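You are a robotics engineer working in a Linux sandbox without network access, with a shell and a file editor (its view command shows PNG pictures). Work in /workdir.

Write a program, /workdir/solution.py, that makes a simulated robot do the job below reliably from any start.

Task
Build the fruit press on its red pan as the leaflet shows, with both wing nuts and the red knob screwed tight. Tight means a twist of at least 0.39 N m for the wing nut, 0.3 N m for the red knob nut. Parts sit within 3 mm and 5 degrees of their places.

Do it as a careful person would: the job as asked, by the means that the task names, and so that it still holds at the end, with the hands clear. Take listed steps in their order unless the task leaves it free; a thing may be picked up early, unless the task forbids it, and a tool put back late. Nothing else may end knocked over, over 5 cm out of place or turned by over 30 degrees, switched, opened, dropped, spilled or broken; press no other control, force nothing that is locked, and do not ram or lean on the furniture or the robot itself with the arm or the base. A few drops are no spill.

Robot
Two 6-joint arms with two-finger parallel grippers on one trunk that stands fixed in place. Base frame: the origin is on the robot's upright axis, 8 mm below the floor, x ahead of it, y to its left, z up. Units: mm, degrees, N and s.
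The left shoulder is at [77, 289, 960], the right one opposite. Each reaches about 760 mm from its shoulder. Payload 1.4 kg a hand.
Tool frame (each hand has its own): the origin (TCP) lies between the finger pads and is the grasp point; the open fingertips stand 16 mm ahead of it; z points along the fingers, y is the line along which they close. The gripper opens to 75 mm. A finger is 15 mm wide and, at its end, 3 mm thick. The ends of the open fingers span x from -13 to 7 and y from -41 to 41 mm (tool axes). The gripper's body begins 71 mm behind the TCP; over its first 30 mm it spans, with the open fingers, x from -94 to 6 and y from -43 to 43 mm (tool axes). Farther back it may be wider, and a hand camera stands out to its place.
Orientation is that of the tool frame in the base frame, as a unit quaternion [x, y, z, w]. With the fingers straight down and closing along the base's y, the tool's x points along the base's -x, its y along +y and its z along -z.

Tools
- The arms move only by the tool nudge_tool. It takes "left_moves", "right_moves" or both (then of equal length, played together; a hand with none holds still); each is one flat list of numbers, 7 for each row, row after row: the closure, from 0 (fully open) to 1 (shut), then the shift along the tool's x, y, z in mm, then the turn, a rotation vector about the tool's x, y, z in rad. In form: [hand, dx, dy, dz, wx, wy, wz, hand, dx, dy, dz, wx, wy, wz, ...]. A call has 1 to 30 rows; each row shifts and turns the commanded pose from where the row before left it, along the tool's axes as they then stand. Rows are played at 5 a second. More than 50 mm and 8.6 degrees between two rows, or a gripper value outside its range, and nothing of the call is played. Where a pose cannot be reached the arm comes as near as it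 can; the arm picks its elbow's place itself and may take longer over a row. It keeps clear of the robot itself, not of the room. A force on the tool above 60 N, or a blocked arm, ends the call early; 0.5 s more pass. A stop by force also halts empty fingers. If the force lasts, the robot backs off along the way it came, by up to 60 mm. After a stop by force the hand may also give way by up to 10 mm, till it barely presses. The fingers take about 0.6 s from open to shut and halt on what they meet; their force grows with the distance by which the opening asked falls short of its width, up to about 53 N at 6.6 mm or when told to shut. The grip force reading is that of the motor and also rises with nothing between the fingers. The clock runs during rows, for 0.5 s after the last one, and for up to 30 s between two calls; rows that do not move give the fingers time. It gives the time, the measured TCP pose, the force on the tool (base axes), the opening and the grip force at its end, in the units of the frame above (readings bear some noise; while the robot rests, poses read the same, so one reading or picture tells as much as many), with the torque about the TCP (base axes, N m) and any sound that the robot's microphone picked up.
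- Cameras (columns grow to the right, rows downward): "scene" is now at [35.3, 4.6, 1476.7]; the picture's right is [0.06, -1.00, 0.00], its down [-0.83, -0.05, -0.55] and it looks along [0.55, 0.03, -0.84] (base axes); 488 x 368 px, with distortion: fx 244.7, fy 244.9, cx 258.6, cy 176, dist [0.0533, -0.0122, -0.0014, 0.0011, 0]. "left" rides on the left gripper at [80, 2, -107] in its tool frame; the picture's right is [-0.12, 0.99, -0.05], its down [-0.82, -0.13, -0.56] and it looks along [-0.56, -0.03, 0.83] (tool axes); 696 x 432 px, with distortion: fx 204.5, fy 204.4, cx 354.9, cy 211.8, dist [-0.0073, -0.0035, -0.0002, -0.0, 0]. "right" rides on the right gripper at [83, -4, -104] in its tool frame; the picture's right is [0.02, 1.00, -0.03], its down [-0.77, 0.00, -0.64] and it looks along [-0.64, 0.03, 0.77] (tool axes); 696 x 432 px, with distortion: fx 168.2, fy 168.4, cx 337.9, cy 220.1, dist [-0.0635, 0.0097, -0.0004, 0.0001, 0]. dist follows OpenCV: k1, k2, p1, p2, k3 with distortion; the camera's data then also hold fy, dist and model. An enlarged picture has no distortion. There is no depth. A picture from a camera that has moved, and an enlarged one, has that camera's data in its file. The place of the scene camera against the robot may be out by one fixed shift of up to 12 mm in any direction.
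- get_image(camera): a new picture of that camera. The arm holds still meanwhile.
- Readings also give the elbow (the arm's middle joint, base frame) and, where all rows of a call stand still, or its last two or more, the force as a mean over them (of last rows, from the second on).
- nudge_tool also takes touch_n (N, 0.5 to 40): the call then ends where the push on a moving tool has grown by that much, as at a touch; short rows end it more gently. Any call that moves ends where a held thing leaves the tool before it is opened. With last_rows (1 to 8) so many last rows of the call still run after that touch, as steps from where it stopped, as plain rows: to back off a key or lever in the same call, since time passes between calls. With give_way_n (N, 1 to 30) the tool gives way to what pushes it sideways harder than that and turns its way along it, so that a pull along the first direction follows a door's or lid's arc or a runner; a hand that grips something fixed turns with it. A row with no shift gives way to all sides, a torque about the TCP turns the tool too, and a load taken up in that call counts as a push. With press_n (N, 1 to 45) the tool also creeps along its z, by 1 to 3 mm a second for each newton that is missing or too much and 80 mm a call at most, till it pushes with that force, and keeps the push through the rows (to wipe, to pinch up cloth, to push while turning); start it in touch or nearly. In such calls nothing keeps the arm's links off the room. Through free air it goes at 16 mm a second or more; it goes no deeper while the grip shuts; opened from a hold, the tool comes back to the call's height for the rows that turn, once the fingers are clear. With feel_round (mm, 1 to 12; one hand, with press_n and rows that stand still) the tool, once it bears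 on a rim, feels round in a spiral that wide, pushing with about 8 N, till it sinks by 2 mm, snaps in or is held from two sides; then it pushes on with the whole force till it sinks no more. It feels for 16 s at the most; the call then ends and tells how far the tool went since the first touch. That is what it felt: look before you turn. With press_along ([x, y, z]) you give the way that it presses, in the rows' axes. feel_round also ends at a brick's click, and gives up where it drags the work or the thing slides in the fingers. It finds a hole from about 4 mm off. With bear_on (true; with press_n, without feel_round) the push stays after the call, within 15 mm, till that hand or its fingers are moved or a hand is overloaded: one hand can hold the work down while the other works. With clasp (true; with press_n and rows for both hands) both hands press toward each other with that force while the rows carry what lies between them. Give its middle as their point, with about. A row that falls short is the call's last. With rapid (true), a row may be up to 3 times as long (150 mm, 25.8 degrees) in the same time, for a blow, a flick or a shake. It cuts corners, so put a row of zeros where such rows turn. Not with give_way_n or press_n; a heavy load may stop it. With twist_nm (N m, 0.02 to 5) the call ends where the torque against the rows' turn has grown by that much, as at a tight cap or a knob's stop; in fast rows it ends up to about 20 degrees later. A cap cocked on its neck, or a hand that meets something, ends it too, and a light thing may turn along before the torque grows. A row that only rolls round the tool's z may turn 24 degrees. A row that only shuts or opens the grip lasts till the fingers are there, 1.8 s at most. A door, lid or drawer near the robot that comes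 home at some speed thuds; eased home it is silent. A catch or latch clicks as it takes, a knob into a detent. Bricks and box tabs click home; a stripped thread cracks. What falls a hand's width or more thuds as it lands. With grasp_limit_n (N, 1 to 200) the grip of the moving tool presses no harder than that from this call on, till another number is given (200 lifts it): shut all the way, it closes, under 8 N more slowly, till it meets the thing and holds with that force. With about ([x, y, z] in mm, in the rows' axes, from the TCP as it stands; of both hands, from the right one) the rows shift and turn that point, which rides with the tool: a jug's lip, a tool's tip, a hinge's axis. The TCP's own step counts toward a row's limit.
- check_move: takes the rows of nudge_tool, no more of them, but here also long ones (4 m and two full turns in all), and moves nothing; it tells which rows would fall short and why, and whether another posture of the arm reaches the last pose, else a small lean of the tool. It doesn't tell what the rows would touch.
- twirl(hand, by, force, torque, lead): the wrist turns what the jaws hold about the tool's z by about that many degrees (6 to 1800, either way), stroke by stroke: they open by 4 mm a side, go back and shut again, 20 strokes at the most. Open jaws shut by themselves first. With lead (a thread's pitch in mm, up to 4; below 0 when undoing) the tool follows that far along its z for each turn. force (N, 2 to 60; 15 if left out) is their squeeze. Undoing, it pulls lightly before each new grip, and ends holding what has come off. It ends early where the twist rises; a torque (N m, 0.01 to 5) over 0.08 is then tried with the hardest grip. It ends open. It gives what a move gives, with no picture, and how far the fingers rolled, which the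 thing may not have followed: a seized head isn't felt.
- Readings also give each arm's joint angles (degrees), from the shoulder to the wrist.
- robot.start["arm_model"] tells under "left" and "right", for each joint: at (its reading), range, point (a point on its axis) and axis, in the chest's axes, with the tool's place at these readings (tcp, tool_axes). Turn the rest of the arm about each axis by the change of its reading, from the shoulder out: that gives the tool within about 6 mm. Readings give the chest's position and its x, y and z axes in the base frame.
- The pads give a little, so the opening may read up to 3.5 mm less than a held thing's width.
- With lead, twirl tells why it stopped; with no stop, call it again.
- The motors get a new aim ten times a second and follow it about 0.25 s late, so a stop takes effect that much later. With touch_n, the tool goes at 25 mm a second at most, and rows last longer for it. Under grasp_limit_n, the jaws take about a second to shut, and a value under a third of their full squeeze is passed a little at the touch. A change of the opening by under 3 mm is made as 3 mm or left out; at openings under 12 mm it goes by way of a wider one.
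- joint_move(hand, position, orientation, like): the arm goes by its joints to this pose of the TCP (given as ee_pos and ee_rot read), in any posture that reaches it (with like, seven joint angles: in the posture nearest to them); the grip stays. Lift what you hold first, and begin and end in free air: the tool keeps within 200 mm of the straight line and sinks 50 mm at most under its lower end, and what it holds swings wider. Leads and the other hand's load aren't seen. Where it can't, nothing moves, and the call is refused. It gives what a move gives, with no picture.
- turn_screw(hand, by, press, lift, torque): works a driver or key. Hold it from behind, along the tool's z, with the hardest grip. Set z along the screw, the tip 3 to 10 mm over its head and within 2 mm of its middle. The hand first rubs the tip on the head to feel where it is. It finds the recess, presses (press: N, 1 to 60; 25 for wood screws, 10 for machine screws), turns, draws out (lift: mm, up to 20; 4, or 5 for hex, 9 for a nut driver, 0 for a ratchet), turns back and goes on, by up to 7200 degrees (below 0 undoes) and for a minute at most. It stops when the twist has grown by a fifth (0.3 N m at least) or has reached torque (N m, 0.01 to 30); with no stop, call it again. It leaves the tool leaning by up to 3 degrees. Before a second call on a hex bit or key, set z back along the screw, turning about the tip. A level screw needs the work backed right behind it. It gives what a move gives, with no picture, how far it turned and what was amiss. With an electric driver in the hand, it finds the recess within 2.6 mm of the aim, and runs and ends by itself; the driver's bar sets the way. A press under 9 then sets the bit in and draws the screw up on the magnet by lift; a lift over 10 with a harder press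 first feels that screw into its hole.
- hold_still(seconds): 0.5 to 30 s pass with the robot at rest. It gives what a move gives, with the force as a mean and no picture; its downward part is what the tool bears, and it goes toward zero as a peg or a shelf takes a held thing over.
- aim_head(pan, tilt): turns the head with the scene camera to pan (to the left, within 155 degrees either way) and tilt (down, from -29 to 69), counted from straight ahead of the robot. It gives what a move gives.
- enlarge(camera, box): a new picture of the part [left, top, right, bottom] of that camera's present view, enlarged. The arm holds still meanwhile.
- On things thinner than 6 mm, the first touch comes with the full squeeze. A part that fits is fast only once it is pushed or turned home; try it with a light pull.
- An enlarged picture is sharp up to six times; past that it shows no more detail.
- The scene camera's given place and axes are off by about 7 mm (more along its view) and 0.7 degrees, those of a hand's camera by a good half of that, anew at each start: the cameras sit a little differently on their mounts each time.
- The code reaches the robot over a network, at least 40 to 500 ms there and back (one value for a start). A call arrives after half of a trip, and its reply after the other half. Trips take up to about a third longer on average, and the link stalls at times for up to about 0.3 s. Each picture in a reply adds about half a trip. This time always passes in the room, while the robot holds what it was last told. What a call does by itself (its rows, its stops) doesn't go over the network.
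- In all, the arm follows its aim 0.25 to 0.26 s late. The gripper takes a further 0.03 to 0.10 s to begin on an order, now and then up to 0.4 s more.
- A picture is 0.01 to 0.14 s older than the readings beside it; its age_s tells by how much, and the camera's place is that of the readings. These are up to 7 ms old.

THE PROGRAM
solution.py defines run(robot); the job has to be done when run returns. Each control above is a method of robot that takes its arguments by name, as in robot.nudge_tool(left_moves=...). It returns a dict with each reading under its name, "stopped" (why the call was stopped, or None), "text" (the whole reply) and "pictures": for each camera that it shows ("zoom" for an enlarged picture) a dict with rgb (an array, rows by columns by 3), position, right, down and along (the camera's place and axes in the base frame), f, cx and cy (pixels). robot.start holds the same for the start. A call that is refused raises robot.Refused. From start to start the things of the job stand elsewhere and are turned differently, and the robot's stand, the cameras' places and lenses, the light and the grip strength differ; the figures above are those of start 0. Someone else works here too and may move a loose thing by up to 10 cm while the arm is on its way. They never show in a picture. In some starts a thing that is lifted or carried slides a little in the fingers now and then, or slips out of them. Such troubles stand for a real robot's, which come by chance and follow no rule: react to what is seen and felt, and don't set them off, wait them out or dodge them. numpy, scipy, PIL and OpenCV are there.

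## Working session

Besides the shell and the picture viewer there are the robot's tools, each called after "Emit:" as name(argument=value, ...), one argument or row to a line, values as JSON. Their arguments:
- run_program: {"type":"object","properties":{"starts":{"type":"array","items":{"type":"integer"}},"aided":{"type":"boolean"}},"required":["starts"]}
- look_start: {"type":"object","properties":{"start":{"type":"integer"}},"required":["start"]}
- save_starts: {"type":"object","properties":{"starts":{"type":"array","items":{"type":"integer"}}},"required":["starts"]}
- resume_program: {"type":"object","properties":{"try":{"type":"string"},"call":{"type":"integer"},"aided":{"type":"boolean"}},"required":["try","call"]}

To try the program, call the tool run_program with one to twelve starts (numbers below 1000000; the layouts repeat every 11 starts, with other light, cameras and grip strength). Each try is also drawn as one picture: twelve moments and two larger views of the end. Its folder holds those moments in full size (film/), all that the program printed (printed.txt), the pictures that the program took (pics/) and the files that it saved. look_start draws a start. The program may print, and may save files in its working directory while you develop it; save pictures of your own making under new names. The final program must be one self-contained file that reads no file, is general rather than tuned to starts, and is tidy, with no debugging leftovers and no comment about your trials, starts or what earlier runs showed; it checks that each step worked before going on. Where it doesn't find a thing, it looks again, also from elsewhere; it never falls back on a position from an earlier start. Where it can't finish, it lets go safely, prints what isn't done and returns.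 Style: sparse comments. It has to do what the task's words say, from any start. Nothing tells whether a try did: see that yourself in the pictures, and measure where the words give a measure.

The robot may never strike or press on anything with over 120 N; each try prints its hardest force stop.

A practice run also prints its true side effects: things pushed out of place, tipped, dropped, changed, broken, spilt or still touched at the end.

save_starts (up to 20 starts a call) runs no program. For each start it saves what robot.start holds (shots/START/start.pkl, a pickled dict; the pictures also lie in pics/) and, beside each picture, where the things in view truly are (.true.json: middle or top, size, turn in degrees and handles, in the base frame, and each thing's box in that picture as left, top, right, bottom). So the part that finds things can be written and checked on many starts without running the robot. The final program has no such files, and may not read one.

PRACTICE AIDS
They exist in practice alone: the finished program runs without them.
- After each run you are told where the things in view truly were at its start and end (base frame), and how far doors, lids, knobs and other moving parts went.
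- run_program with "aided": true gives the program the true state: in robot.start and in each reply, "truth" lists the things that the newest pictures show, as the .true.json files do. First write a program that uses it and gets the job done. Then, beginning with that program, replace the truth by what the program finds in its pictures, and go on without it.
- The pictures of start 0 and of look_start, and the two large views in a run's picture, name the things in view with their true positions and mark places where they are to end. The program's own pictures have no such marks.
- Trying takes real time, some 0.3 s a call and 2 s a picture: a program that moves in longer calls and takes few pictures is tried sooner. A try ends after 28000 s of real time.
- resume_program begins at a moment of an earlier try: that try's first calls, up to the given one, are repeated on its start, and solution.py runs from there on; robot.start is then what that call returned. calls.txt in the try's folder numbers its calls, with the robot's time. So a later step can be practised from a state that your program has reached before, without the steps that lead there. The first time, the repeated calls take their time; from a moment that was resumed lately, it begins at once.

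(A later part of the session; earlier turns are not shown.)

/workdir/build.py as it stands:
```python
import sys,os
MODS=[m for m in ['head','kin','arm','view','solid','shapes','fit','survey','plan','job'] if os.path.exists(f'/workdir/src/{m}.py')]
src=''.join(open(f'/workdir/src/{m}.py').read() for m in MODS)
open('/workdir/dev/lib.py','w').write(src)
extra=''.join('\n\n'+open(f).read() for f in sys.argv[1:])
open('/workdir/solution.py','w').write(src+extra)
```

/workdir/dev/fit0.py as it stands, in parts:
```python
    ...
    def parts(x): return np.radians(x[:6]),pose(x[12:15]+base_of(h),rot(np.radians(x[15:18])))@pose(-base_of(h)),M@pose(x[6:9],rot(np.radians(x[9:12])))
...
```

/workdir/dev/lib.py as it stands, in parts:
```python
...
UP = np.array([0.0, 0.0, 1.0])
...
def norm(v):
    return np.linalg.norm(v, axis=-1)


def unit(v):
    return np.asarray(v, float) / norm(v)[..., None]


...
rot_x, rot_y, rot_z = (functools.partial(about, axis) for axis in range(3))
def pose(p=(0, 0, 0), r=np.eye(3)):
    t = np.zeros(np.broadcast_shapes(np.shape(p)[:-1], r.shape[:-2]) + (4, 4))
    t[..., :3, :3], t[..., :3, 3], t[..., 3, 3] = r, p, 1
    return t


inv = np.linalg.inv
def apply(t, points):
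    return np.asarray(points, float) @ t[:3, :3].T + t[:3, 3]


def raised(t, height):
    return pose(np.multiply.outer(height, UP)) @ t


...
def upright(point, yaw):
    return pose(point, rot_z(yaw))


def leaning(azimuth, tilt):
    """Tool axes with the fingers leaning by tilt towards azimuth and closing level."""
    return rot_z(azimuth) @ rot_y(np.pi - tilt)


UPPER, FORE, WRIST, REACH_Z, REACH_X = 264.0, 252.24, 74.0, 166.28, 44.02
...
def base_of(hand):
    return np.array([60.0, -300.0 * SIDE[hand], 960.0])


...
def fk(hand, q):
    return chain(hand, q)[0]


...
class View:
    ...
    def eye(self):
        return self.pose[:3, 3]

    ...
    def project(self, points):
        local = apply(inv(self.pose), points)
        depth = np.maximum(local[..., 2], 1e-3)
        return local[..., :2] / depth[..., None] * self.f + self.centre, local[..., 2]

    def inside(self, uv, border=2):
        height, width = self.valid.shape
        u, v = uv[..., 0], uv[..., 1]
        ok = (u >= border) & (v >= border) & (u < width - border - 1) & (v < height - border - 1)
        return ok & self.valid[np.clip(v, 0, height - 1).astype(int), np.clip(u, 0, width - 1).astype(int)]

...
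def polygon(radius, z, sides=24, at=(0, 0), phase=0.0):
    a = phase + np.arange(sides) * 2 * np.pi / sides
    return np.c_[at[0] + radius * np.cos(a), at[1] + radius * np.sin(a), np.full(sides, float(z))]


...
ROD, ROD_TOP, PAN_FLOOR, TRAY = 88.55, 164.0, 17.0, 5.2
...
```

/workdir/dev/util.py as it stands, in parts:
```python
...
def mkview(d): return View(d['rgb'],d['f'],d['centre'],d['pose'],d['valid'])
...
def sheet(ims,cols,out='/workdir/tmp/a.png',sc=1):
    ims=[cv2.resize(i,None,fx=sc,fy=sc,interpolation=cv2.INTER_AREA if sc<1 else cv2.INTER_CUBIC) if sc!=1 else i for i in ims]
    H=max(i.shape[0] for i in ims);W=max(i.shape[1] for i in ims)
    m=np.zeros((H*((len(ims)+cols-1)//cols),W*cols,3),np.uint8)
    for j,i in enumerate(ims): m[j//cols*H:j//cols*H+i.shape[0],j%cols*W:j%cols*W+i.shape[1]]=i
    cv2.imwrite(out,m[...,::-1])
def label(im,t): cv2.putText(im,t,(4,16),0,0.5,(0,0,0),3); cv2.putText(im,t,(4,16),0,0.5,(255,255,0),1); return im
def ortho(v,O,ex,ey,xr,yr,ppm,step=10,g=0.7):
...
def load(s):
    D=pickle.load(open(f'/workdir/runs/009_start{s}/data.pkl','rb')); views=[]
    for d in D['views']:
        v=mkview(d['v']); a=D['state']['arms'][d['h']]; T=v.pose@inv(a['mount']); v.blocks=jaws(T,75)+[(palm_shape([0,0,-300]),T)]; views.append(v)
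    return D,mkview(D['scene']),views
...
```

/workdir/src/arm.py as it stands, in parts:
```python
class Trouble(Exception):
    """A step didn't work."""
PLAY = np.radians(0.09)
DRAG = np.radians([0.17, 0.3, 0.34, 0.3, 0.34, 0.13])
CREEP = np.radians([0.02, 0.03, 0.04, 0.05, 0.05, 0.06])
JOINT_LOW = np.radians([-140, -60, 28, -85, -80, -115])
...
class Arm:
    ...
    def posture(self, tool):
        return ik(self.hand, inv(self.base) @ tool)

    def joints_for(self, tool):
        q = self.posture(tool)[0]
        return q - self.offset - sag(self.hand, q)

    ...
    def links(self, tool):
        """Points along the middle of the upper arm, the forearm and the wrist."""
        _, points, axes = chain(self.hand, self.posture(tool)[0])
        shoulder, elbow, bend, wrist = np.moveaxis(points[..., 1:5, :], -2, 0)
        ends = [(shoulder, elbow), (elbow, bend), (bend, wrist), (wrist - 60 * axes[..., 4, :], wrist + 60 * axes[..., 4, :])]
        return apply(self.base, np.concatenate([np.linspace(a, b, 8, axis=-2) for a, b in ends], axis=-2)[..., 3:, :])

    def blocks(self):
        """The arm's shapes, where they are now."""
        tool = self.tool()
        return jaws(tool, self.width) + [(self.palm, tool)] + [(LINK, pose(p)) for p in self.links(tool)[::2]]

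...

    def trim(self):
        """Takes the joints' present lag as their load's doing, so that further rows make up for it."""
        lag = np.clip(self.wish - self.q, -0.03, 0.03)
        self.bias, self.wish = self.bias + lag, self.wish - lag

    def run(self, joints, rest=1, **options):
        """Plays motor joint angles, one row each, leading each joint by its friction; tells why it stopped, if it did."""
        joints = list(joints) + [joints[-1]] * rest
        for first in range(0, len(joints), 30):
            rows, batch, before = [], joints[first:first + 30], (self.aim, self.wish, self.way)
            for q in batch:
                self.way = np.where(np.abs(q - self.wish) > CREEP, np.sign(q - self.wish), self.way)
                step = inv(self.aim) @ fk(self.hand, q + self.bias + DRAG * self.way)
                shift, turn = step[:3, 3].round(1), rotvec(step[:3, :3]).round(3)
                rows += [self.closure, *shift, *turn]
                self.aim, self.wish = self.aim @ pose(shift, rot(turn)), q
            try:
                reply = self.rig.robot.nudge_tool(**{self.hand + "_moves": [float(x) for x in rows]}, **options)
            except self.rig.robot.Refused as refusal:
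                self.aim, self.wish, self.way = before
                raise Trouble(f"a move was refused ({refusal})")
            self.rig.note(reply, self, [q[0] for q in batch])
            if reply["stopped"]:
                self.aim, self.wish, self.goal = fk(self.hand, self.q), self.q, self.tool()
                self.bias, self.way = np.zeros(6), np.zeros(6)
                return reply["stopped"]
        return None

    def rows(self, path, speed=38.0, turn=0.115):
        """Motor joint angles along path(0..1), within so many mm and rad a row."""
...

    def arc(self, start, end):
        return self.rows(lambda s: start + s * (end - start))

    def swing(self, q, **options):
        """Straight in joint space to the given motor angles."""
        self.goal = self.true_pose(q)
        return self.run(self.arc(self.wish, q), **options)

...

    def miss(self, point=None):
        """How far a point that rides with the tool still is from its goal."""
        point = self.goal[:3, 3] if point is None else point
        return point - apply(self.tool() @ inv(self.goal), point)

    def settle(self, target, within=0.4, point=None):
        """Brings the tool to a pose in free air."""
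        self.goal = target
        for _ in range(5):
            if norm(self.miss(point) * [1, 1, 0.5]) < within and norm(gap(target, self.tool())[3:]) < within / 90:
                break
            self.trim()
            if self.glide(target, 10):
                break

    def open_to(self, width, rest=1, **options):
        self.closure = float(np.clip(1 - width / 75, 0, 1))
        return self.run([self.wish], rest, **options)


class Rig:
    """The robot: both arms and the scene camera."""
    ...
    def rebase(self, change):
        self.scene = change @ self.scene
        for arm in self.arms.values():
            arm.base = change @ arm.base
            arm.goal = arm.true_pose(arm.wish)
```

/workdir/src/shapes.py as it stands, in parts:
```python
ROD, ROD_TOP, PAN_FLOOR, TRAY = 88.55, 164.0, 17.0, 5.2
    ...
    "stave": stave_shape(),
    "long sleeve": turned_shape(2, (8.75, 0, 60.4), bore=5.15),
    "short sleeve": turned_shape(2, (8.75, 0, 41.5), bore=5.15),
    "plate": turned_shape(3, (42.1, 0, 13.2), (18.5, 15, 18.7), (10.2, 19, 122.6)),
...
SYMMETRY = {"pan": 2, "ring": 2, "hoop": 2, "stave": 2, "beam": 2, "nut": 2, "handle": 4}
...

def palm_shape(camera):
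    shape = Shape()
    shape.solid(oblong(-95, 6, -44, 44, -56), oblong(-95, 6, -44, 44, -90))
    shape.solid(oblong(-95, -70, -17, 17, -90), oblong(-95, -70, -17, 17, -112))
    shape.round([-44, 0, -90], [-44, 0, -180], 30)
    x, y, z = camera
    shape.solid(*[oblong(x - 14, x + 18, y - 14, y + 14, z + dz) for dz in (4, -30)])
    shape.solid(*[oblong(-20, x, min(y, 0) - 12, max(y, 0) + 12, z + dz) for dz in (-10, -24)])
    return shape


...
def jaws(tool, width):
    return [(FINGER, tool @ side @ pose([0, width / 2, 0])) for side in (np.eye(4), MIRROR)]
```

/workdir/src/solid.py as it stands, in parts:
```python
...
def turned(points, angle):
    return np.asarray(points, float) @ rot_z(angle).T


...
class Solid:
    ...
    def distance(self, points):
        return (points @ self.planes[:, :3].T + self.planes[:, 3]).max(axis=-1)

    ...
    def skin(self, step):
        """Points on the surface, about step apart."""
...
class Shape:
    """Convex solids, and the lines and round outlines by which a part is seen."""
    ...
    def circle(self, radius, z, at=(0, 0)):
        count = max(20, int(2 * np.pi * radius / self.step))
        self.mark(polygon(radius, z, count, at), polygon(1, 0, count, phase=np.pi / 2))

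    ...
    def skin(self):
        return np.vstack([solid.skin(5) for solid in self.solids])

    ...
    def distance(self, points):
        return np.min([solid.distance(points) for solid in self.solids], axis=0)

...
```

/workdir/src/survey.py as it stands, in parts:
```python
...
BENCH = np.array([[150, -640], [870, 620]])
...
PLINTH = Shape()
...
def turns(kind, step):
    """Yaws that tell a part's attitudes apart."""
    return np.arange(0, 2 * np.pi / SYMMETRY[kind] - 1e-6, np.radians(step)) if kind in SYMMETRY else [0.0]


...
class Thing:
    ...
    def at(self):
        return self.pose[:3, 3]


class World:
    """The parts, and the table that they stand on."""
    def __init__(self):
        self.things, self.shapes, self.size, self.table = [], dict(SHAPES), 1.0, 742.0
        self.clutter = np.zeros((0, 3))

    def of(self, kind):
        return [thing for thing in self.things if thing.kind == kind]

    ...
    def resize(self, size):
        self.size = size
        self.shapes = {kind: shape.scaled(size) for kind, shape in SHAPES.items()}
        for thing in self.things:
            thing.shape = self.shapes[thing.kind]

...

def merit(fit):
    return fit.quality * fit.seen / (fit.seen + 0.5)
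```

```bash
cd /workdir
python3 - <<'E'
s=open('src/arm.py').read()
s=s.replace("DRAG = np.radians([0.17, 0.3, 0.34, 0.3, 0.34, 0.13])","DRAG = np.radians([0.21, 0.25, 0.13, 0.13, 0.24, 0.25])")
s=s.replace("CREEP = np.radians([0.02, 0.03, 0.04, 0.05, 0.05, 0.06])","CREEP = np.radians(0.05)\nRUN_UP = np.radians([0.2, 0, 0, 0, 0.4, 0.4])")
a=s.index("    def trim(self)"); b=s.index("    def run(self")
s=s[:a]+'''    def trim(self):
        """Puts part of the joints' present lag down to their load, so that further rows make up for it."""
        lag = self.wish - self.q - [self.slack, 0, 0, 0, 0, 0]
        self.bias = self.bias + np.clip(lag * np.interp(np.abs(lag), [0.003, 0.015], [0.35, 0.9]), -0.04, 0.04)

'''+s[b:]
a=s.index("    def settle(self"); b=s.index("    def open_to(")
s=s[:a]+'''    def settle(self, target, within=0.8, points=None):
        """Brings the tool down to a pose in free air, each joint always from the same side."""
        self.goal, q = target, self.joints_for(target)
        back = self.joints_for(raised(target, 8)) + RUN_UP - q
        for _ in range(4):
            self.trim()
            if self.run(self.arc(self.wish, q + back) + [q + back * s for s in (1, 0.6, 0.3, 0.1, 0)], 0):
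                raise Trouble("the hand met something")
            if norm(self.miss(points) * [1, 1, 0.3]).max() < within:
                break

'''+s[b:]
s=s.replace('''    def miss(self, point=None):
        """How far a point that rides with the tool still is from its goal."""
        point = self.goal[:3, 3] if point is None else point
        return point - apply(self.tool() @ inv(self.goal), point)
''','''    def miss(self, points=None):
        """How far points that ride with the tool still are from these goals."""
        points = self.goal[:3, 3] if points is None else points
        return points - apply(self.tool() @ inv(self.goal), points)
''')
open('src/arm.py','w').write(s)
E
cat > src/plan.py <<'E'


CELL, CORNER, CELLS = 1.5, np.array([-90.0, -750.0]), np.array([720, 1000])
MARGINS = [1.5, 3, 4.5, 7.5, 12, 18, 30, 42]
CRAMP = np.array([12, 5, 2.2, 0.7, 0])
PAD = np.array([-0.75, 0, 9.1])
TILTS = np.radians(np.arange(-30, 91, 7.5))


class Relief:
    """The heights of everything on the table, widened by each of the margins."""

    def __init__(self, world, but=None, bare=None):
        heights = np.full(CELLS, world.table + 16, np.float32)
        if bare is not None:
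            corners = apply(bare, but.shape.corners)
            middle, radius = cv2.minEnclosingCircle(self.cells(corners)[:, ::-1].astype(np.float32))
            cv2.circle(heights, np.int32(middle), int(radius + 22 / CELL), corners[:, 2].min(), -1)
        for point in world.clutter[np.argsort(world.clutter[:, 2])]:
            cv2.circle(heights, self.cells(point)[::-1], int(14 / CELL), point[2] + 4, -1)
        for shape, place in [(PLINTH, np.eye(4)), *world.blocks(but)]:
            for solid in shape.solids:
                self.stamp(heights, solid, place)
        self.maps = []
        for step in np.diff([0, *MARGINS]) / CELL:
            disc = norm(np.moveaxis(np.mgrid[-step:step + 1, -step:step + 1], 0, -1)) < step + 0.3
            heights = cv2.dilate(heights, disc.astype(np.uint8))
            self.maps.append(heights.ravel())

    @staticmethod
    def cells(points):
        return np.clip(((points[..., :2] - CORNER) / CELL + 0.5).astype(np.int32), 0, CELLS - 1)

    def stamp(self, heights, solid, place):
        cells = self.cells(apply(place, solid.corners))
        window = tuple(slice(a, b + 1) for a, b in zip(cells.min(axis=0), cells.max(axis=0)))
        planes = solid.planes @ inv(place)
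        rise = np.where(np.abs(planes[:, 2]) < 1e-4, 1e-4, planes[:, 2])
        z = (0.4 - (np.moveaxis(np.mgrid[window], 0, -1) * CELL + CORNER) @ planes[:, :2].T - planes[:, 3]) / rise
        top, bottom = z[..., rise > 0].min(axis=-1), z[..., rise < 0].max(axis=-1)
        heights[window] = np.maximum(heights[window], np.where(top > bottom, top - 0.4, 0))

    def excess(self, points, levels):
        """For each level of margin, how far each set of points must rise to be clear."""
        cells = self.cells(points) @ [CELLS[1], 1]
        return np.array([(self.maps[level][cells] - points[..., 2]).max(axis=-1) for level in levels])

    def lift(self, arm, tools, points, levels):
        """The same for tool poses, with points that ride on the tool, and with the arm."""
        placed = points @ np.swapaxes(tools[:, :3, :3], 1, 2) + tools[:, None, :3, 3]
        return np.maximum(self.excess(placed, levels) + 1.5, self.excess(arm.links(tools), [-1]) + 44)


def hand_points(arm, opening):
    return np.vstack([arm.palm.skin] + [apply(at, shape.skin) for shape, at in jaws(np.eye(4), opening)])


def wide(width):
    return max(width + 11, 16)


def ajar(width):
    return max(width + 6, 12.5)


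class Grasp(NamedTuple):
    tool: np.ndarray
    width: float
    cost: float


def holds(kind):
    """Where a part can be held: x, y, height of the fingertips, azimuth, width and cost."""
    if kind in ("ring", "hoop"):
        radius, width, lows = (52.2, 17.6, [(4, 0)]) if kind == "ring" else (60.55, 2.7, [(6, 0), (8, 0.7)])
        return [(*turned([radius, along, 0], np.radians(flat))[:2], low, flat + side, width, cost + abs(along) / 10)
                for flat in (45, 90, 135) for side in (-90, 90) for along in (-9, 0, 9) for low, cost in lows]
    return {
        "stave": [(x, 0, low, 0, 11, abs(x) / 8 + cost) for x in (-7, 0, 7) for low, cost in ((72, 0), (79, 1))] +
                 [(0, 0, low, 90, 31.6, cost) for low, cost in ((72, 0.5), (79, 1.5))],
        "long sleeve": [(0, 0, 40, 0, 17.5, 0), (0, 0, 47, 0, 17.5, 0.7)],
        "short sleeve": [(0, 0, 21, 0, 17.5, 0), (0, 0, 28, 0, 17.5, 0.7)],
        "plate": [(0, 0, 100, 0, 20.4, 0), (0, 0, 106, 0, 20.4, 1)],
        "beam": [(0, 0, 70, azimuth, 11, 0) for azimuth in (0, 90)] + [(0, 0, 5, 0, 31.4, 1)],
        "nut": [(0, 0, 3, azimuth, 18.8, abs(azimuth) / 8) for azimuth in (-14, 0, 14)],
        "handle": [(24, 0, 2.6, azimuth, 8.2, 0) for azimuth in (0, 180)],
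        "knob": [(0, 0, 5, 0, 29.5, 0)],
    }[kind]


def grasps(kind, size):
    found = []
    for (x, y, low, azimuth, width, cost), tilt in itertools.product(holds(kind), TILTS):
        axes = leaning(np.radians(azimuth), tilt)
        pad = np.array([x, y, low]) * size + UP * 6.4 * (np.cos(tilt) + abs(np.sin(tilt)))
        found.append(Grasp(pose(pad - axes @ PAD, axes), width * size, cost + 1.5 * tilt ** 2))
    return found


def twins(kind, shape):
    """The turns that leave a part looking the same."""
    count = SYMMETRY.get(kind, 24)
    spins = upright([0, 0, 0], np.arange(count) * 2 * np.pi / count)
    if kind in ("stave", "long sleeve", "short sleeve"):
        return np.vstack([spins, spins @ pose(UP * shape.corners[:, 2].max(), rot_x(np.pi))])
    return spins


def rate(arm, relief, tools, opening, rise, drop=0.0):
    """What it costs to come straight down by rise to each tool pose, and how far above it to let go."""
    cost, short = np.full(len(tools), np.inf), np.zeros(len(tools))
    margin = np.minimum(arm.margin(tools), arm.margin(raised(tools, rise)) + 3)
    usable = np.flatnonzero((margin > 3) & (tools[:, 2, 2] < 0.1))
    points = hand_points(arm, opening)
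    for some in np.array_split(usable, len(usable) // 100 + 1):
        lift = relief.lift(arm, tools[some], points, range(len(CRAMP))).clip(0)
        price = np.where(lift > drop, np.inf, CRAMP[:, None] + 3 * lift / (drop + 3))
        cost[some] = price.min(axis=0) + (18 - margin[some]).clip(0) ** 2 / 45
        short[some] = lift[price.argmin(axis=0), np.arange(len(some))]
    return cost, short


class Reach(NamedTuple):
    """For each of a list of grasps, the best way for an arm to hold a part at one place."""
    cost: np.ndarray
    part: np.ndarray
    short: np.ndarray


def reach(arm, relief, places, options, opening, rise, drop=0.0):
    best = Reach(np.zeros(len(options)), np.zeros((len(options), 4, 4)), np.zeros(len(options)))
    widths = np.array([grasp.width for grasp in options])
    for width in np.unique(widths):
        some = np.flatnonzero(widths == width)
        tools = places @ np.array([options[k].tool for k in some])[:, None]
        cost, short = np.reshape(rate(arm, relief, tools.reshape(-1, 4, 4), opening(width), rise, drop), (2, len(some), -1))
        pick = np.arange(len(some)), cost.argmin(axis=1)
        best.cost[some], best.part[some], best.short[some] = cost[pick], places[pick[1]], short[pick]
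    return best


def drawn_in(arm, tool):
    """The tool pose, shifted towards the arm's base if it is too far away."""
    inward = unit((base_of(arm.hand) - apply(tool, [-REACH_X, 0, -REACH_Z])) * [1, 1, 0])
    for _ in range(4):
        tool = pose(inward * max(0, arm.posture(tool)[1] - 512)) @ tool
    return tool


def route(arm, relief, start, end, points):
    """Rows that go up from one tool pose, over everything, and down to another."""
    columns = []
    for tool in start, end:
        stack = np.array([drawn_in(arm, raised(tool, rise)) for rise in range(0, 330, 15)])
        tight, free = relief.lift(arm, stack, points, [0, 5])
        blocked = (arm.margin(stack) < -2.5) | (tight > 0) & (norm(stack[:, :2, 3] - tool[:2, 3]) > 1.5)
        stack = stack[:np.argmax(np.r_[False, blocked[1:], True])]
        columns.append([stack[:k + 1] for k in np.flatnonzero(free[:len(stack)] < -8)[::-1][::2]])
    detours = [(a, b, bow) for a, b in itertools.product(*columns) for bow in (0, 0.15, 0.3, 0.5)]
    along = np.linspace(0, 1, 45)[:, None]
    for up, down, bow in sorted(detours, key=lambda d: len(d[0]) + len(d[1]) + 20 * d[2]):
        hump = np.array([0, -bow, bow / 3, 0, 0, 0])
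        path = lambda a, b, s: a + s * (b - a) + 4 * s * (1 - s) * hump
        tools = arm.base @ fk(arm.hand, path(arm.posture(up[-1])[0], arm.posture(down[-1])[0], along))
        if relief.lift(arm, tools, points, [5]).max() < -8:
            up, down = [np.array([arm.joints_for(tool) for tool in column]) for column in ([start, *up[1:]], [end, *down[1:]])]
            return arm.through(up) + arm.rows(functools.partial(path, up[-1], down[-1])) + arm.through(down[::-1])
    raise Trouble("there is no clear way for the arm")


class Seat(NamedTuple):
    """Where a part belongs in the pan's frame, how far above that it enters, and from how high it may be let go."""
    kind: str
    place: np.ndarray
    entry: float
    drop: float


def seats(size):
    def seat(kind, x, z, top, drop, turn=0.0, yaw=0.0):
        return Seat(kind, upright([0, 0, 0], turn) @ upright([x * size, 0, z * size], yaw), (top - z) * size, drop)

    return [[seat("ring", 0, 0, ROD_TOP, 6)],
            [seat("stave", 52.2, 3, 16.3, 6, k * np.pi / 4, np.pi / 2) for k in range(8)],
            [seat("long sleeve", x, 10.3, ROD_TOP, 45) for x in (-ROD, ROD)],
            [seat("hoop", 0, 70.7, ROD_TOP, 23)],
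            [seat("plate", 0, 0, 96, 3)],
            [seat("short sleeve", x, 86.7, ROD_TOP, 10) for x in (-ROD, ROD)],
            [seat("beam", 0, 128.2, ROD_TOP, 3)],
            [seat("nut", x, 142.2, ROD_TOP, 0) for x in (-ROD, ROD)],
            [seat("handle", 0, 196.5, 220.2, 2)],
            [seat("knob", 0, 208.9, 220.2, 0)]]
E
python3 - <<'E'
s=open('/workdir/src/arm.py').read()
s=s.replace('''    def arc(self, start, end):
        return self.rows(lambda s: start + s * (end - start))
''','''    def through(self, stops):
        marks = np.linspace(0, 1, len(stops))
        return self.rows(lambda s: np.array([np.interp(s, marks, angles) for angles in np.transpose(stops)]))
''').replace("self.arc(self.wish, q)","self.through([self.wish, q])").replace("self.arc(self.wish, q + back)","self.through([self.wish, q + back])")
open('/workdir/src/arm.py','w').write(s)
s=open('/workdir/src/solid.py').read()
s=s.replace("np.vstack([solid.skin(5) for solid in self.solids])","np.vstack([solid.skin(self.step + 2) for solid in self.solids])")
open('/workdir/src/solid.py','w').write(s)
s=open('/workdir/src/shapes.py').read()
s=s.replace('''def palm_shape(camera):
    shape = Shape()''','''def palm_shape(camera):
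    shape = Shape(7)''')
open('/workdir/src/shapes.py','w').write(s)
E
python3 build.py
cat >> dev/util.py <<'E'
def offline(s):
    D=pickle.load(open(f'/workdir/runs/009_start{s}/data.pkl','rb')); W=pickle.load(open(f'/workdir/tmp/w{s}.pkl','rb'))
    class R: start=D['start']
    rig=Rig(R)
    for h,a in rig.arms.items():
        for k in 'offset','base','mount': setattr(a,k,D['state']['arms'][h][k])
    rig.scene=D['state']['scene']; rig.rebase(W['change'])
    w=World(); w.resize(W['size']); w.table=W['table']; w.things=[Thing(k,w.shapes[k],p) for k,p in W['things']]
    w.clutter=W['clutter']; w.tidy()
    return rig,w
E
python3 - <<'E'
s=open('/workdir/src/survey.py').read()
s=s.replace('''

def merit(fit):''','''
    def tidy(self):
        """Keeps those points of the clutter that belong to something else that stands on the table."""
        points = self.clutter[(self.clutter[:, 2] > self.table + 16) & (self.clutter[:, 0] > 250)]
        for thing in self.things:
            points = points[thing.shape.distance(apply(inv(thing.pose), points)) > 20]
        self.clutter = points[(norm(points[:, None] - points) < 45).sum(axis=1) >= 4]


def merit(fit):''')
open('/workdir/src/survey.py','w').write(s)
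E
python3 build.py
cat > dev/tplan.py <<'E'
import os; os.environ['OPENBLAS_NUM_THREADS']='1'
import sys,time; sys.path.insert(0,'/workdir/dev')
from util import *
for s in map(int,sys.argv[1:]):
    rig,w=offline(s); pan=w.things[0]; out=[]; t0=time.time()
    for group in seats(w.size):
        kind=group[0].kind; G=grasps(kind,w.size); gc=np.array([g.cost for g in G]); tw=twins(kind,w.shapes[kind])
        if kind=='stave': group=[group[k] for k in (0,4,2,6,1,3,5,7)]
        for seat in group:
            P=pan.pose@seat.place; rel=Relief(w)
            put={h:reach(a,rel,P@tw,G,ajar,seat.entry+14,seat.drop) for h,a in rig.arms.items()}
            c=[]
            for th in w.of(kind):
                if th.seat: continue
                r=Relief(w,th,th.pose)
                for h,a in rig.arms.items():
                    pk=reach(a,r,th.pose@tw,G,wide,35); tot=pk.cost+put[h].cost+gc; k=tot.argmin()
                    c.append((min(tot[k],10+(pk.cost+gc).min()+min((p.cost+gc).min() for p in put.values())),tot[k],h,k,th,(pk.cost+gc).min()))
            _,tot,h,k,th,pm=min(c,key=lambda x:x[0]); pl=min((p.cost+gc).min() for p in put.values())
            out.append(f"{kind[:3]} {h[0]}{tot:.0f} t{np.degrees(TILTS[k%len(TILTS)]):.0f} d{put[h].short[k]:.0f}" +(f"({pm:.0f}+{pl:.0f})" if tot>8 else '') if tot<99 else f"{kind[:3]} STAGE({pm:.0f}+{pl:.0f})")
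            th.pose,th.seat=P,seat
    print(s,f'{time.time()-t0:.0f}s',len(hand_points(a,20)),' | '.join(out),flush=True)
E
(python3 dev/tplan.py 0 1 2 3 4 > tmp/o0.txt 2>&1 &) ; timeout 570 python3 dev/tplan.py 5 6 7 8 9 10 > tmp/o2.txt 2>&1; cat tmp/o0.txt tmp/o2.txt
```

```text
0 4s 3202 rin l1 t38 d0 | sta l2 t60 d0 | sta r2 t60 d0 | sta l1 t45 d0 | sta r4 t68 d0 | sta r3 t45 d0 | sta r9 t53 d5(1+1) | sta STAGE(inf+inf) | sta STAGE(inf+6) | lon l4 t60 d0 | lon STAGE(0+4) | hoo l3 t30 d21 | pla l1 t38 d0 | sho r3 t45 d0 | sho l4 t53 d0 | bea l1 t45 d0 | nut r5 t45 d0 | nut STAGE(0+7) | han l4 t45 d0 | kno l2 t45 d0
1 5s 3268 rin r3 t22 d0 | sta r2 t53 d0 | sta r0 t0 d0 | sta r0 t15 d0 | sta r0 t15 d0 | sta r0 t30 d0 | sta r0 t30 d0 | sta r1 t15 d0 | sta r1 t15 d0 | lon r3 t-30 d0 | lon r3 t-30 d0 | hoo r3 t15 d22 | pla r0 t15 d0 | sho r2 t7 d0 | sho r1 t22 d0 | bea r0 t22 d0 | nut r16 t-22 d0(14+2) | nut STAGE(inf+2) | han r0 t30 d0 | kno r3 t-15 d0
2 4s 3202 rin r1 t38 d0 | sta r1 t-7 d0 | sta r2 t7 d0 | sta r0 t15 d0 | sta r1 t22 d0 | sta r2 t45 d1 | sta r3 t45 d0 | sta STAGE(1+1) | sta STAGE(2+2) | lon r3 t53 d11 | lon r3 t45 d28 | hoo l3 t38 d21 | pla r0 t22 d0 | sho r1 t22 d0 | sho r1 t30 d0 | bea r0 t30 d0 | nut r6 t-30 d0 | nut l3 t30 d0 | han r1 t22 d0 | kno r1 t30 d0
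3 5s 3202 rin l1 t30 d0 | sta l2 t60 d0 | sta r2 t60 d0 | sta r1 t45 d0 | sta l3 t60 d0 | sta r3 t53 d0 | sta r10 t53 d6(2+1) | sta STAGE(inf+inf) | sta STAGE(1+1) | lon r2 t60 d0 | lon l4 t60 d0 | hoo l3 t22 d22 | pla l0 t30 d0 | sho l2 t45 d0 | sho STAGE(0+1) | bea l1 t45 d0 | nut l3 t45 d0 | nut l2 t38 d0 | han l2 t45 d0 | kno l1 t38 d0
4 5s 3216 rin r2 t15 d0 | sta r2 t60 d0 | sta r0 t0 d0 | sta r0 t15 d0 | sta r0 t22 d0 | sta r1 t22 d0 | sta r2 t22 d0 | sta r1 t15 d0 | sta STAGE(1+1) | lon r3 t-30 d0 | lon l2 t60 d0 | hoo l3 t30 d21 | pla r0 t22 d0 | sho r1 t-30 d0 | sho r3 t30 d0 | bea r1 t45 d0 | nut r2 t-15 d0 | nut r2 t45 d0 | han r1 t30 d0 | kno l1 t38 d0
5 4s 3268 rin r6 t30 d0 | sta r1 t0 d0 | sta r1 t0 d0 | sta r0 t15 d0 | sta r1 t22 d0 | sta r0 t30 d0 | sta r0 t30 d0 | sta r4 t38 d0 | sta STAGE(1+1) | lon r3 t-30 d0 | lon l4 t53 d15 | hoo l3 t45 d22 | pla r0 t22 d0 | sho r2 t22 d0 | sho r2 t22 d0 | bea l2 t68 d0 | nut r5 t38 d0 | nut l2 t38 d0 | han r1 t22 d0 | kno r1 t30 d0
6 4s 3202 rin l5 t45 d0 | sta r1 t-7 d0 | sta r1 t7 d0 | sta r0 t15 d0 | sta r0 t15 d0 | sta r0 t30 d0 | sta r1 t22 d0 | sta STAGE(1+1) | sta r18 t30 d6(1+1) | lon r2 t60 d0 | lon r4 t45 d31 | hoo l3 t30 d22 | pla r0 t15 d0 | sho r1 t15 d0 | sho r1 t22 d0 | bea r0 t22 d0 | nut r4 t0 d0 | nut r17 t15 d0(2+2) | han r0 t22 d0 | kno r4 t-15 d0
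7 4s 3230 rin l1 t38 d0 | sta l2 t60 d0 | sta r2 t53 d0 | sta r1 t38 d0 | sta r3 t60 d0 | sta r3 t45 d2 | sta r9 t53 d5(1+1) | sta STAGE(inf+inf) | sta STAGE(1+1) | lon r4 t53 d4 | lon l4 t60 d0 | hoo l3 t30 d21 | pla l0 t30 d0 | sho l3 t45 d0 | sho STAGE(0+1) | bea l1 t45 d0 | nut STAGE(0+3) | nut l4 t-15 d0 | han l1 t38 d0 | kno l1 t38 d0
8 4s 3254 rin l1 t38 d0 | sta l2 t60 d0 | sta r2 t60 d0 | sta r3 t45 d2 | sta l4 t60 d0 | sta r2 t53 d0 | sta l4 t60 d2 | sta STAGE(inf+inf) | sta STAGE(inf+2) | lon r4 t60 d0 | lon l2 t60 d0 | hoo l3 t30 d22 | pla l1 t38 d0 | sho l3 t45 d0 | sho STAGE(0+1) | bea l1 t45 d0 | nut STAGE(0+6) | nut l5 t45 d0 | han l2 t45 d0 | kno l1 t45 d0
9 5s 3244 rin l2 t38 d0 | sta l2 t60 d0 | sta r2 t53 d0 | sta r1 t45 d0 | sta r4 t68 d0 | sta r2 t45 d1 | sta r9 t45 d5(1+1) | sta STAGE(0+1) | sta STAGE(inf+1) | lon l4 t60 d0 | lon l4 t60 d0 | hoo l2 t15 d21 | pla l0 t22 d0 | sho l2 t22 d0 | sho l3 t53 d0 | bea l0 t30 d0 | nut l3 t30 d0 | nut l4 t-15 d0 | han l2 t45 d0 | kno l1 t22 d0
10 4s 3254 rin l1 t38 d0 | sta l2 t60 d0 | sta r2 t53 d0 | sta r2 t60 d0 | sta l7 t60 d0 | sta r3 t53 d0 | sta r16 t53 d5(1+0) | sta STAGE(inf+inf) | sta STAGE(inf+2) | lon l4 t60 d0 | lon l6 t60 d0 | hoo l3 t30 d21 | pla l0 t30 d0 | sho l3 t38 d0 | sho l3 t53 d0 | bea l1 t38 d0 | nut l5 t45 d0 | nut STAGE(0+7) | han l1 t30 d0 | kno l1 t38 d0
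```

```bash
cd /workdir && python3 - <<'E'
s=open('src/plan.py').read()
a=s.index("def wide(width)"); b=s.index("def twins(")
s=s[:a]+'''def ajar(width):
    return max(width + 6, 12.5)


class Grasp(NamedTuple):
    """The tool in the part's frame once the jaws have shut, and before that, as they may turn the part."""
    tool: np.ndarray
    width: float
    approach: np.ndarray
    opening: float
    cost: float


class Hold(NamedTuple):
    """Where to pinch a part: the height of the fingertips, the width there, and the hand's azimuth in degrees."""
    low: float
    width: float
    cost: float = 0.0
    azimuth: float = 0.0
    at: tuple = (0, 0)
    twist: float = 0.0


def band_holds(radius, width, depths):
    return [Hold(low, width, cost + abs(along) / 10, flat + side, turned([radius, along, 0], np.radians(flat))[:2])
            for flat in (45, 90, 135) for side in (-90, 90) for along in (-9, 0, 9) for low, cost in depths]


def stave_holds(low, cost):
    return ([Hold(low, 11, cost + abs(x) / 8, at=(x, 0)) for x in (-7, 0, 7)] +
            [Hold(low, 11, cost + 1 + abs(twist) / 7, twist=twist) for twist in (-36, -24, -12, 12, 24, 36)] +
            [Hold(low, 32, cost + 0.5 + abs(skew) / 7, 90 + skew) for skew in (-34, -19, 0, 19, 34)])


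HOLDS = {
    "ring": band_holds(52.2, 17.6, [(4, 0)]),
    "hoop": band_holds(60.55, 2.7, [(6, 0), (8, 0.7)]),
    "stave": stave_holds(72, 0) + stave_holds(79, 1),
    "long sleeve": [Hold(40, 17.5), Hold(47, 17.5, 0.7)],
    "short sleeve": [Hold(21, 17.5), Hold(28, 17.5, 0.7)],
    "plate": [Hold(100, 20.4), Hold(106, 20.4, 1)],
    "beam": [Hold(70, 11), Hold(70, 11, 0, 90), Hold(5, 31.4, 1)],
    "nut": [Hold(3, 18.8, abs(skew) / 9, skew) for skew in (-17, 0, 17)] +
           [Hold(10, 42, 3 + abs(skew) / 9, 90 + skew) for skew in (-15, 0, 15)],
    "handle": [Hold(2.6, 8.2, 0, azimuth, (24, 0)) for azimuth in (0, 180)],
    "knob": [Hold(5, 29.5)],
}


def grasps(holds, size):
    found = []
    for hold, tilt in itertools.product(holds, TILTS):
        axes = leaning(np.radians(hold.azimuth), tilt)
        pad = np.r_[hold.at, hold.low] * size + UP * 6.4 * (np.cos(tilt) + abs(np.sin(tilt)))
        tool, width = pose(pad - axes @ PAD, axes), hold.width * size
        found.append(Grasp(tool, width, upright([0, 0, 0], np.radians(hold.twist)) @ tool,
                           max(width + 11, 16) + 0.5 * abs(hold.twist), hold.cost + 1.5 * tilt ** 2))
    return found


'''+s[b:]
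a=s.index("def reach(arm"); b=s.index("def drawn_in(")
s=s[:a]+'''def reach(arm, relief, places, tools, openings, rise, drop=0.0):
    tools, openings = np.array(tools), np.array(openings)
    best = Reach(np.zeros(len(tools)), np.zeros(tools.shape), np.zeros(len(tools)))
    for opening in np.unique(openings):
        some = np.flatnonzero(openings == opening)
        rated = rate(arm, relief, (places @ tools[some, None]).reshape(-1, 4, 4), opening, rise, drop)
        cost, short = np.reshape(rated, (2, len(some), -1))
        pick = np.arange(len(some)), cost.argmin(axis=1)
        best.cost[some], best.part[some], best.short[some] = cost[pick], places[pick[1]], short[pick]
    return best


class Move(NamedTuple):
    cost: float
    arm: Arm
    thing: Thing
    grasp: Grasp
    source: np.ndarray
    target: np.ndarray
    short: float


class Planner:
    """Chooses arm, grasp and part for one kind of part."""

    def __init__(self, rig, world, kind):
        self.arms, self.world = list(rig.arms.values()), world
        self.grasps, self.twins = grasps(HOLDS[kind], world.size), twins(kind, world.shapes[kind])

    def picks(self, relief, place):
        return {arm: reach(arm, relief, place @ self.twins, [g.approach for g in self.grasps],
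                           [g.opening for g in self.grasps], 35) for arm in self.arms}

    def puts(self, relief, place, entry=20.0, drop=0.0):
        return {arm: reach(arm, relief, place @ self.twins, [g.tool for g in self.grasps],
                           [ajar(g.width) for g in self.grasps], entry + 15, drop) for arm in self.arms}

    def join(self, thing, picks, puts):
        total = np.array([picks[arm].cost + puts[arm].cost + [g.cost for g in self.grasps] for arm in self.arms])
        which, k = np.unravel_index(total.argmin(), total.shape)
        arm = self.arms[which]
        return Move(total.min(), arm, thing, self.grasps[k], picks[arm].part[k], puts[arm].part[k], puts[arm].short[k])

    def stops(self, thing):
        """Free places where a part could be stood, each with the relief to judge it by."""
        for spot in free_spots(self.world, thing):
            relief = Relief(self.world, thing, pose(spot))
            for yaw in turns(thing.kind, 22.5):
                yield relief, upright(spot, yaw)

    def next_move(self, things, seat):
        """The best move towards the seat, and whether it ends there or at a stop where the grasp is changed."""
        puts = self.puts(Relief(self.world), self.world.pan.pose @ seat.place, seat.entry, seat.drop)
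        picks = {thing: self.picks(Relief(self.world, thing, thing.pose), thing.pose) for thing in things}
        best = min((self.join(thing, picks[thing], puts) for thing in things), key=lambda move: move.cost)
        cost, direct = best.cost, True
        if cost > DETOUR + 3:
            thing = min(things, key=lambda t: min((r.cost + [g.cost for g in self.grasps]).min() for r in picks[t].values()))
            for relief, place in self.stops(thing):
                first = self.join(thing, picks[thing], self.puts(relief, place))
                total = first.cost + DETOUR
                if total < cost and (total := total + self.join(thing, self.picks(relief, place), puts).cost) < cost:
                    best, cost, direct = first, total, False
        if not np.isfinite(cost):
            raise Trouble(f"no arm can bring a {seat.kind} to its place")
        return best, direct

    def order(self, group):
        """The seats in an order that leaves room for the fingers: the reverse of taking the easiest out first."""
        world, order = self.world, []
        standing = {Thing(seat.kind, world.shapes[seat.kind], world.pan.pose @ seat.place): seat for seat in group}

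        def effort(thing):
            relief = Relief(world, more=[(other.shape, other.pose) for other in standing if other is not thing])
            puts = self.puts(relief, thing.pose, standing[thing].entry, standing[thing].drop)
            return min((r.cost + [g.cost for g in self.grasps]).min() for r in puts.values())

        while standing:
            order.insert(0, standing.pop(min(standing, key=effort)))
        return order


def free_spots(world, thing):
    """A few flat places, well apart and near the pan, with room for the part."""
    footprint = np.vstack([polygon(r, 0, 16) for r in np.linspace(0, norm(thing.shape.corners[:, :2]).max(), 5)])
    spots = world.flats[np.argsort(norm(world.flats - world.pan.at * [0.8, 0.3, 1]))]
    crowded = Relief(world, thing).excess((spots * [1, 1, 0] + UP * (world.table + 17))[:, None] + footprint, [6])[0] > 0
    chosen = []
    for spot in spots[~crowded]:
        if all(norm(spot - other) > 70 for other in chosen):
            chosen.append(spot)
    return chosen[:7]


'''+s[b:]
s=s.replace("def __init__(self, world, but=None, bare=None):","def __init__(self, world, but=None, bare=None, more=()):").replace("*world.blocks(but)]:","*world.blocks(but), *more]:")
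s=s.replace("TILTS = np","DETOUR = 4.0\nTILTS = np")
open('src/plan.py','w').write(s)
s=open('src/survey.py').read()
s=s.replace('''        self.clutter = np.zeros((0, 3))
''','''        self.clutter, self.flats = np.zeros((0, 3)), np.zeros((0, 3))

    @property
    def pan(self):
        return self.things[0]
''')
s=s.replace('''

def merit(fit):''','''
    def find_flats(self, scene):
        """Bare patches of table or tray among the parts."""
        grid = np.moveaxis(np.mgrid[BENCH[0, 0]:BENCH[1, 0], BENCH[0, 1]:BENCH[1, 1]], 0, -1)
        uv = scene.project(np.dstack([grid, np.full(grid.shape[:2], self.table + 2)]))[0]
        plan = cv2.remap(scene.rgb, uv.astype(np.float32), None, cv2.INTER_LINEAR)
        plan = cv2.GaussianBlur(np.log(plan.astype(np.float32) + 20), (0, 0), 1.5)
        rough = np.hypot(*[norm(slope) for slope in np.gradient(plan, axis=(0, 1))]) > 0.045
        among = np.zeros(rough.shape, np.uint8)
        outline = cv2.convexHull(np.int32([thing.at[1::-1] - BENCH[0, ::-1] for thing in self.things]))
        cv2.fillConvexPoly(among, outline, 1)
        flat = (ndimage.distance_transform_edt(scene.inside(uv) & ~rough) > 21) & (among > 0) & (grid % 6 == 0).all(axis=2)
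        hue = plan - plan.mean(axis=2, keepdims=True)
        tray = hue[tuple(np.int32(self.of("hoop")[0].at[:2] - BENCH[0]))]
        self.flats = np.c_[grid[flat], self.table + TRAY * (norm(hue[flat] - tray) < 0.05)]


def merit(fit):''')
open('src/survey.py','w').write(s)
s=open('dev/util.py').read()
s=s.replace("w.tidy()\n","w.tidy(); sv=mkview(D['scene']); sv.rebase(W['change']); w.find_flats(sv); w.sv=sv\n")
open('dev/util.py','w').write(s)
E
python3 build.py
cat > tmp/g.py <<'E'
import sys; sys.path.insert(0,'/workdir/dev')
from util import *
ims=[]
for s in range(11):
    rig,w=offline(s)
    k=.4
    im=ortho(w.sv,[0,0,w.table],[0,-1,0],[1,0,0],(-520,600),(170,800),k,2000)
    for p in w.flats: cv2.circle(im,(int((520-p[1])*k),int((800-p[0])*k)),1,(255,0,255) if p[2]>w.table+1 else (0,0,255),-1)
    for p in free_spots(w,w.of('stave')[0]): cv2.circle(im,(int((520-p[1])*k),int((800-p[0])*k)),6,(0,0,0),2)
    ims.append(label(im,str(s)))
sheet(ims,3)
E
python3 tmp/g.py
```

```text
(no output)
```

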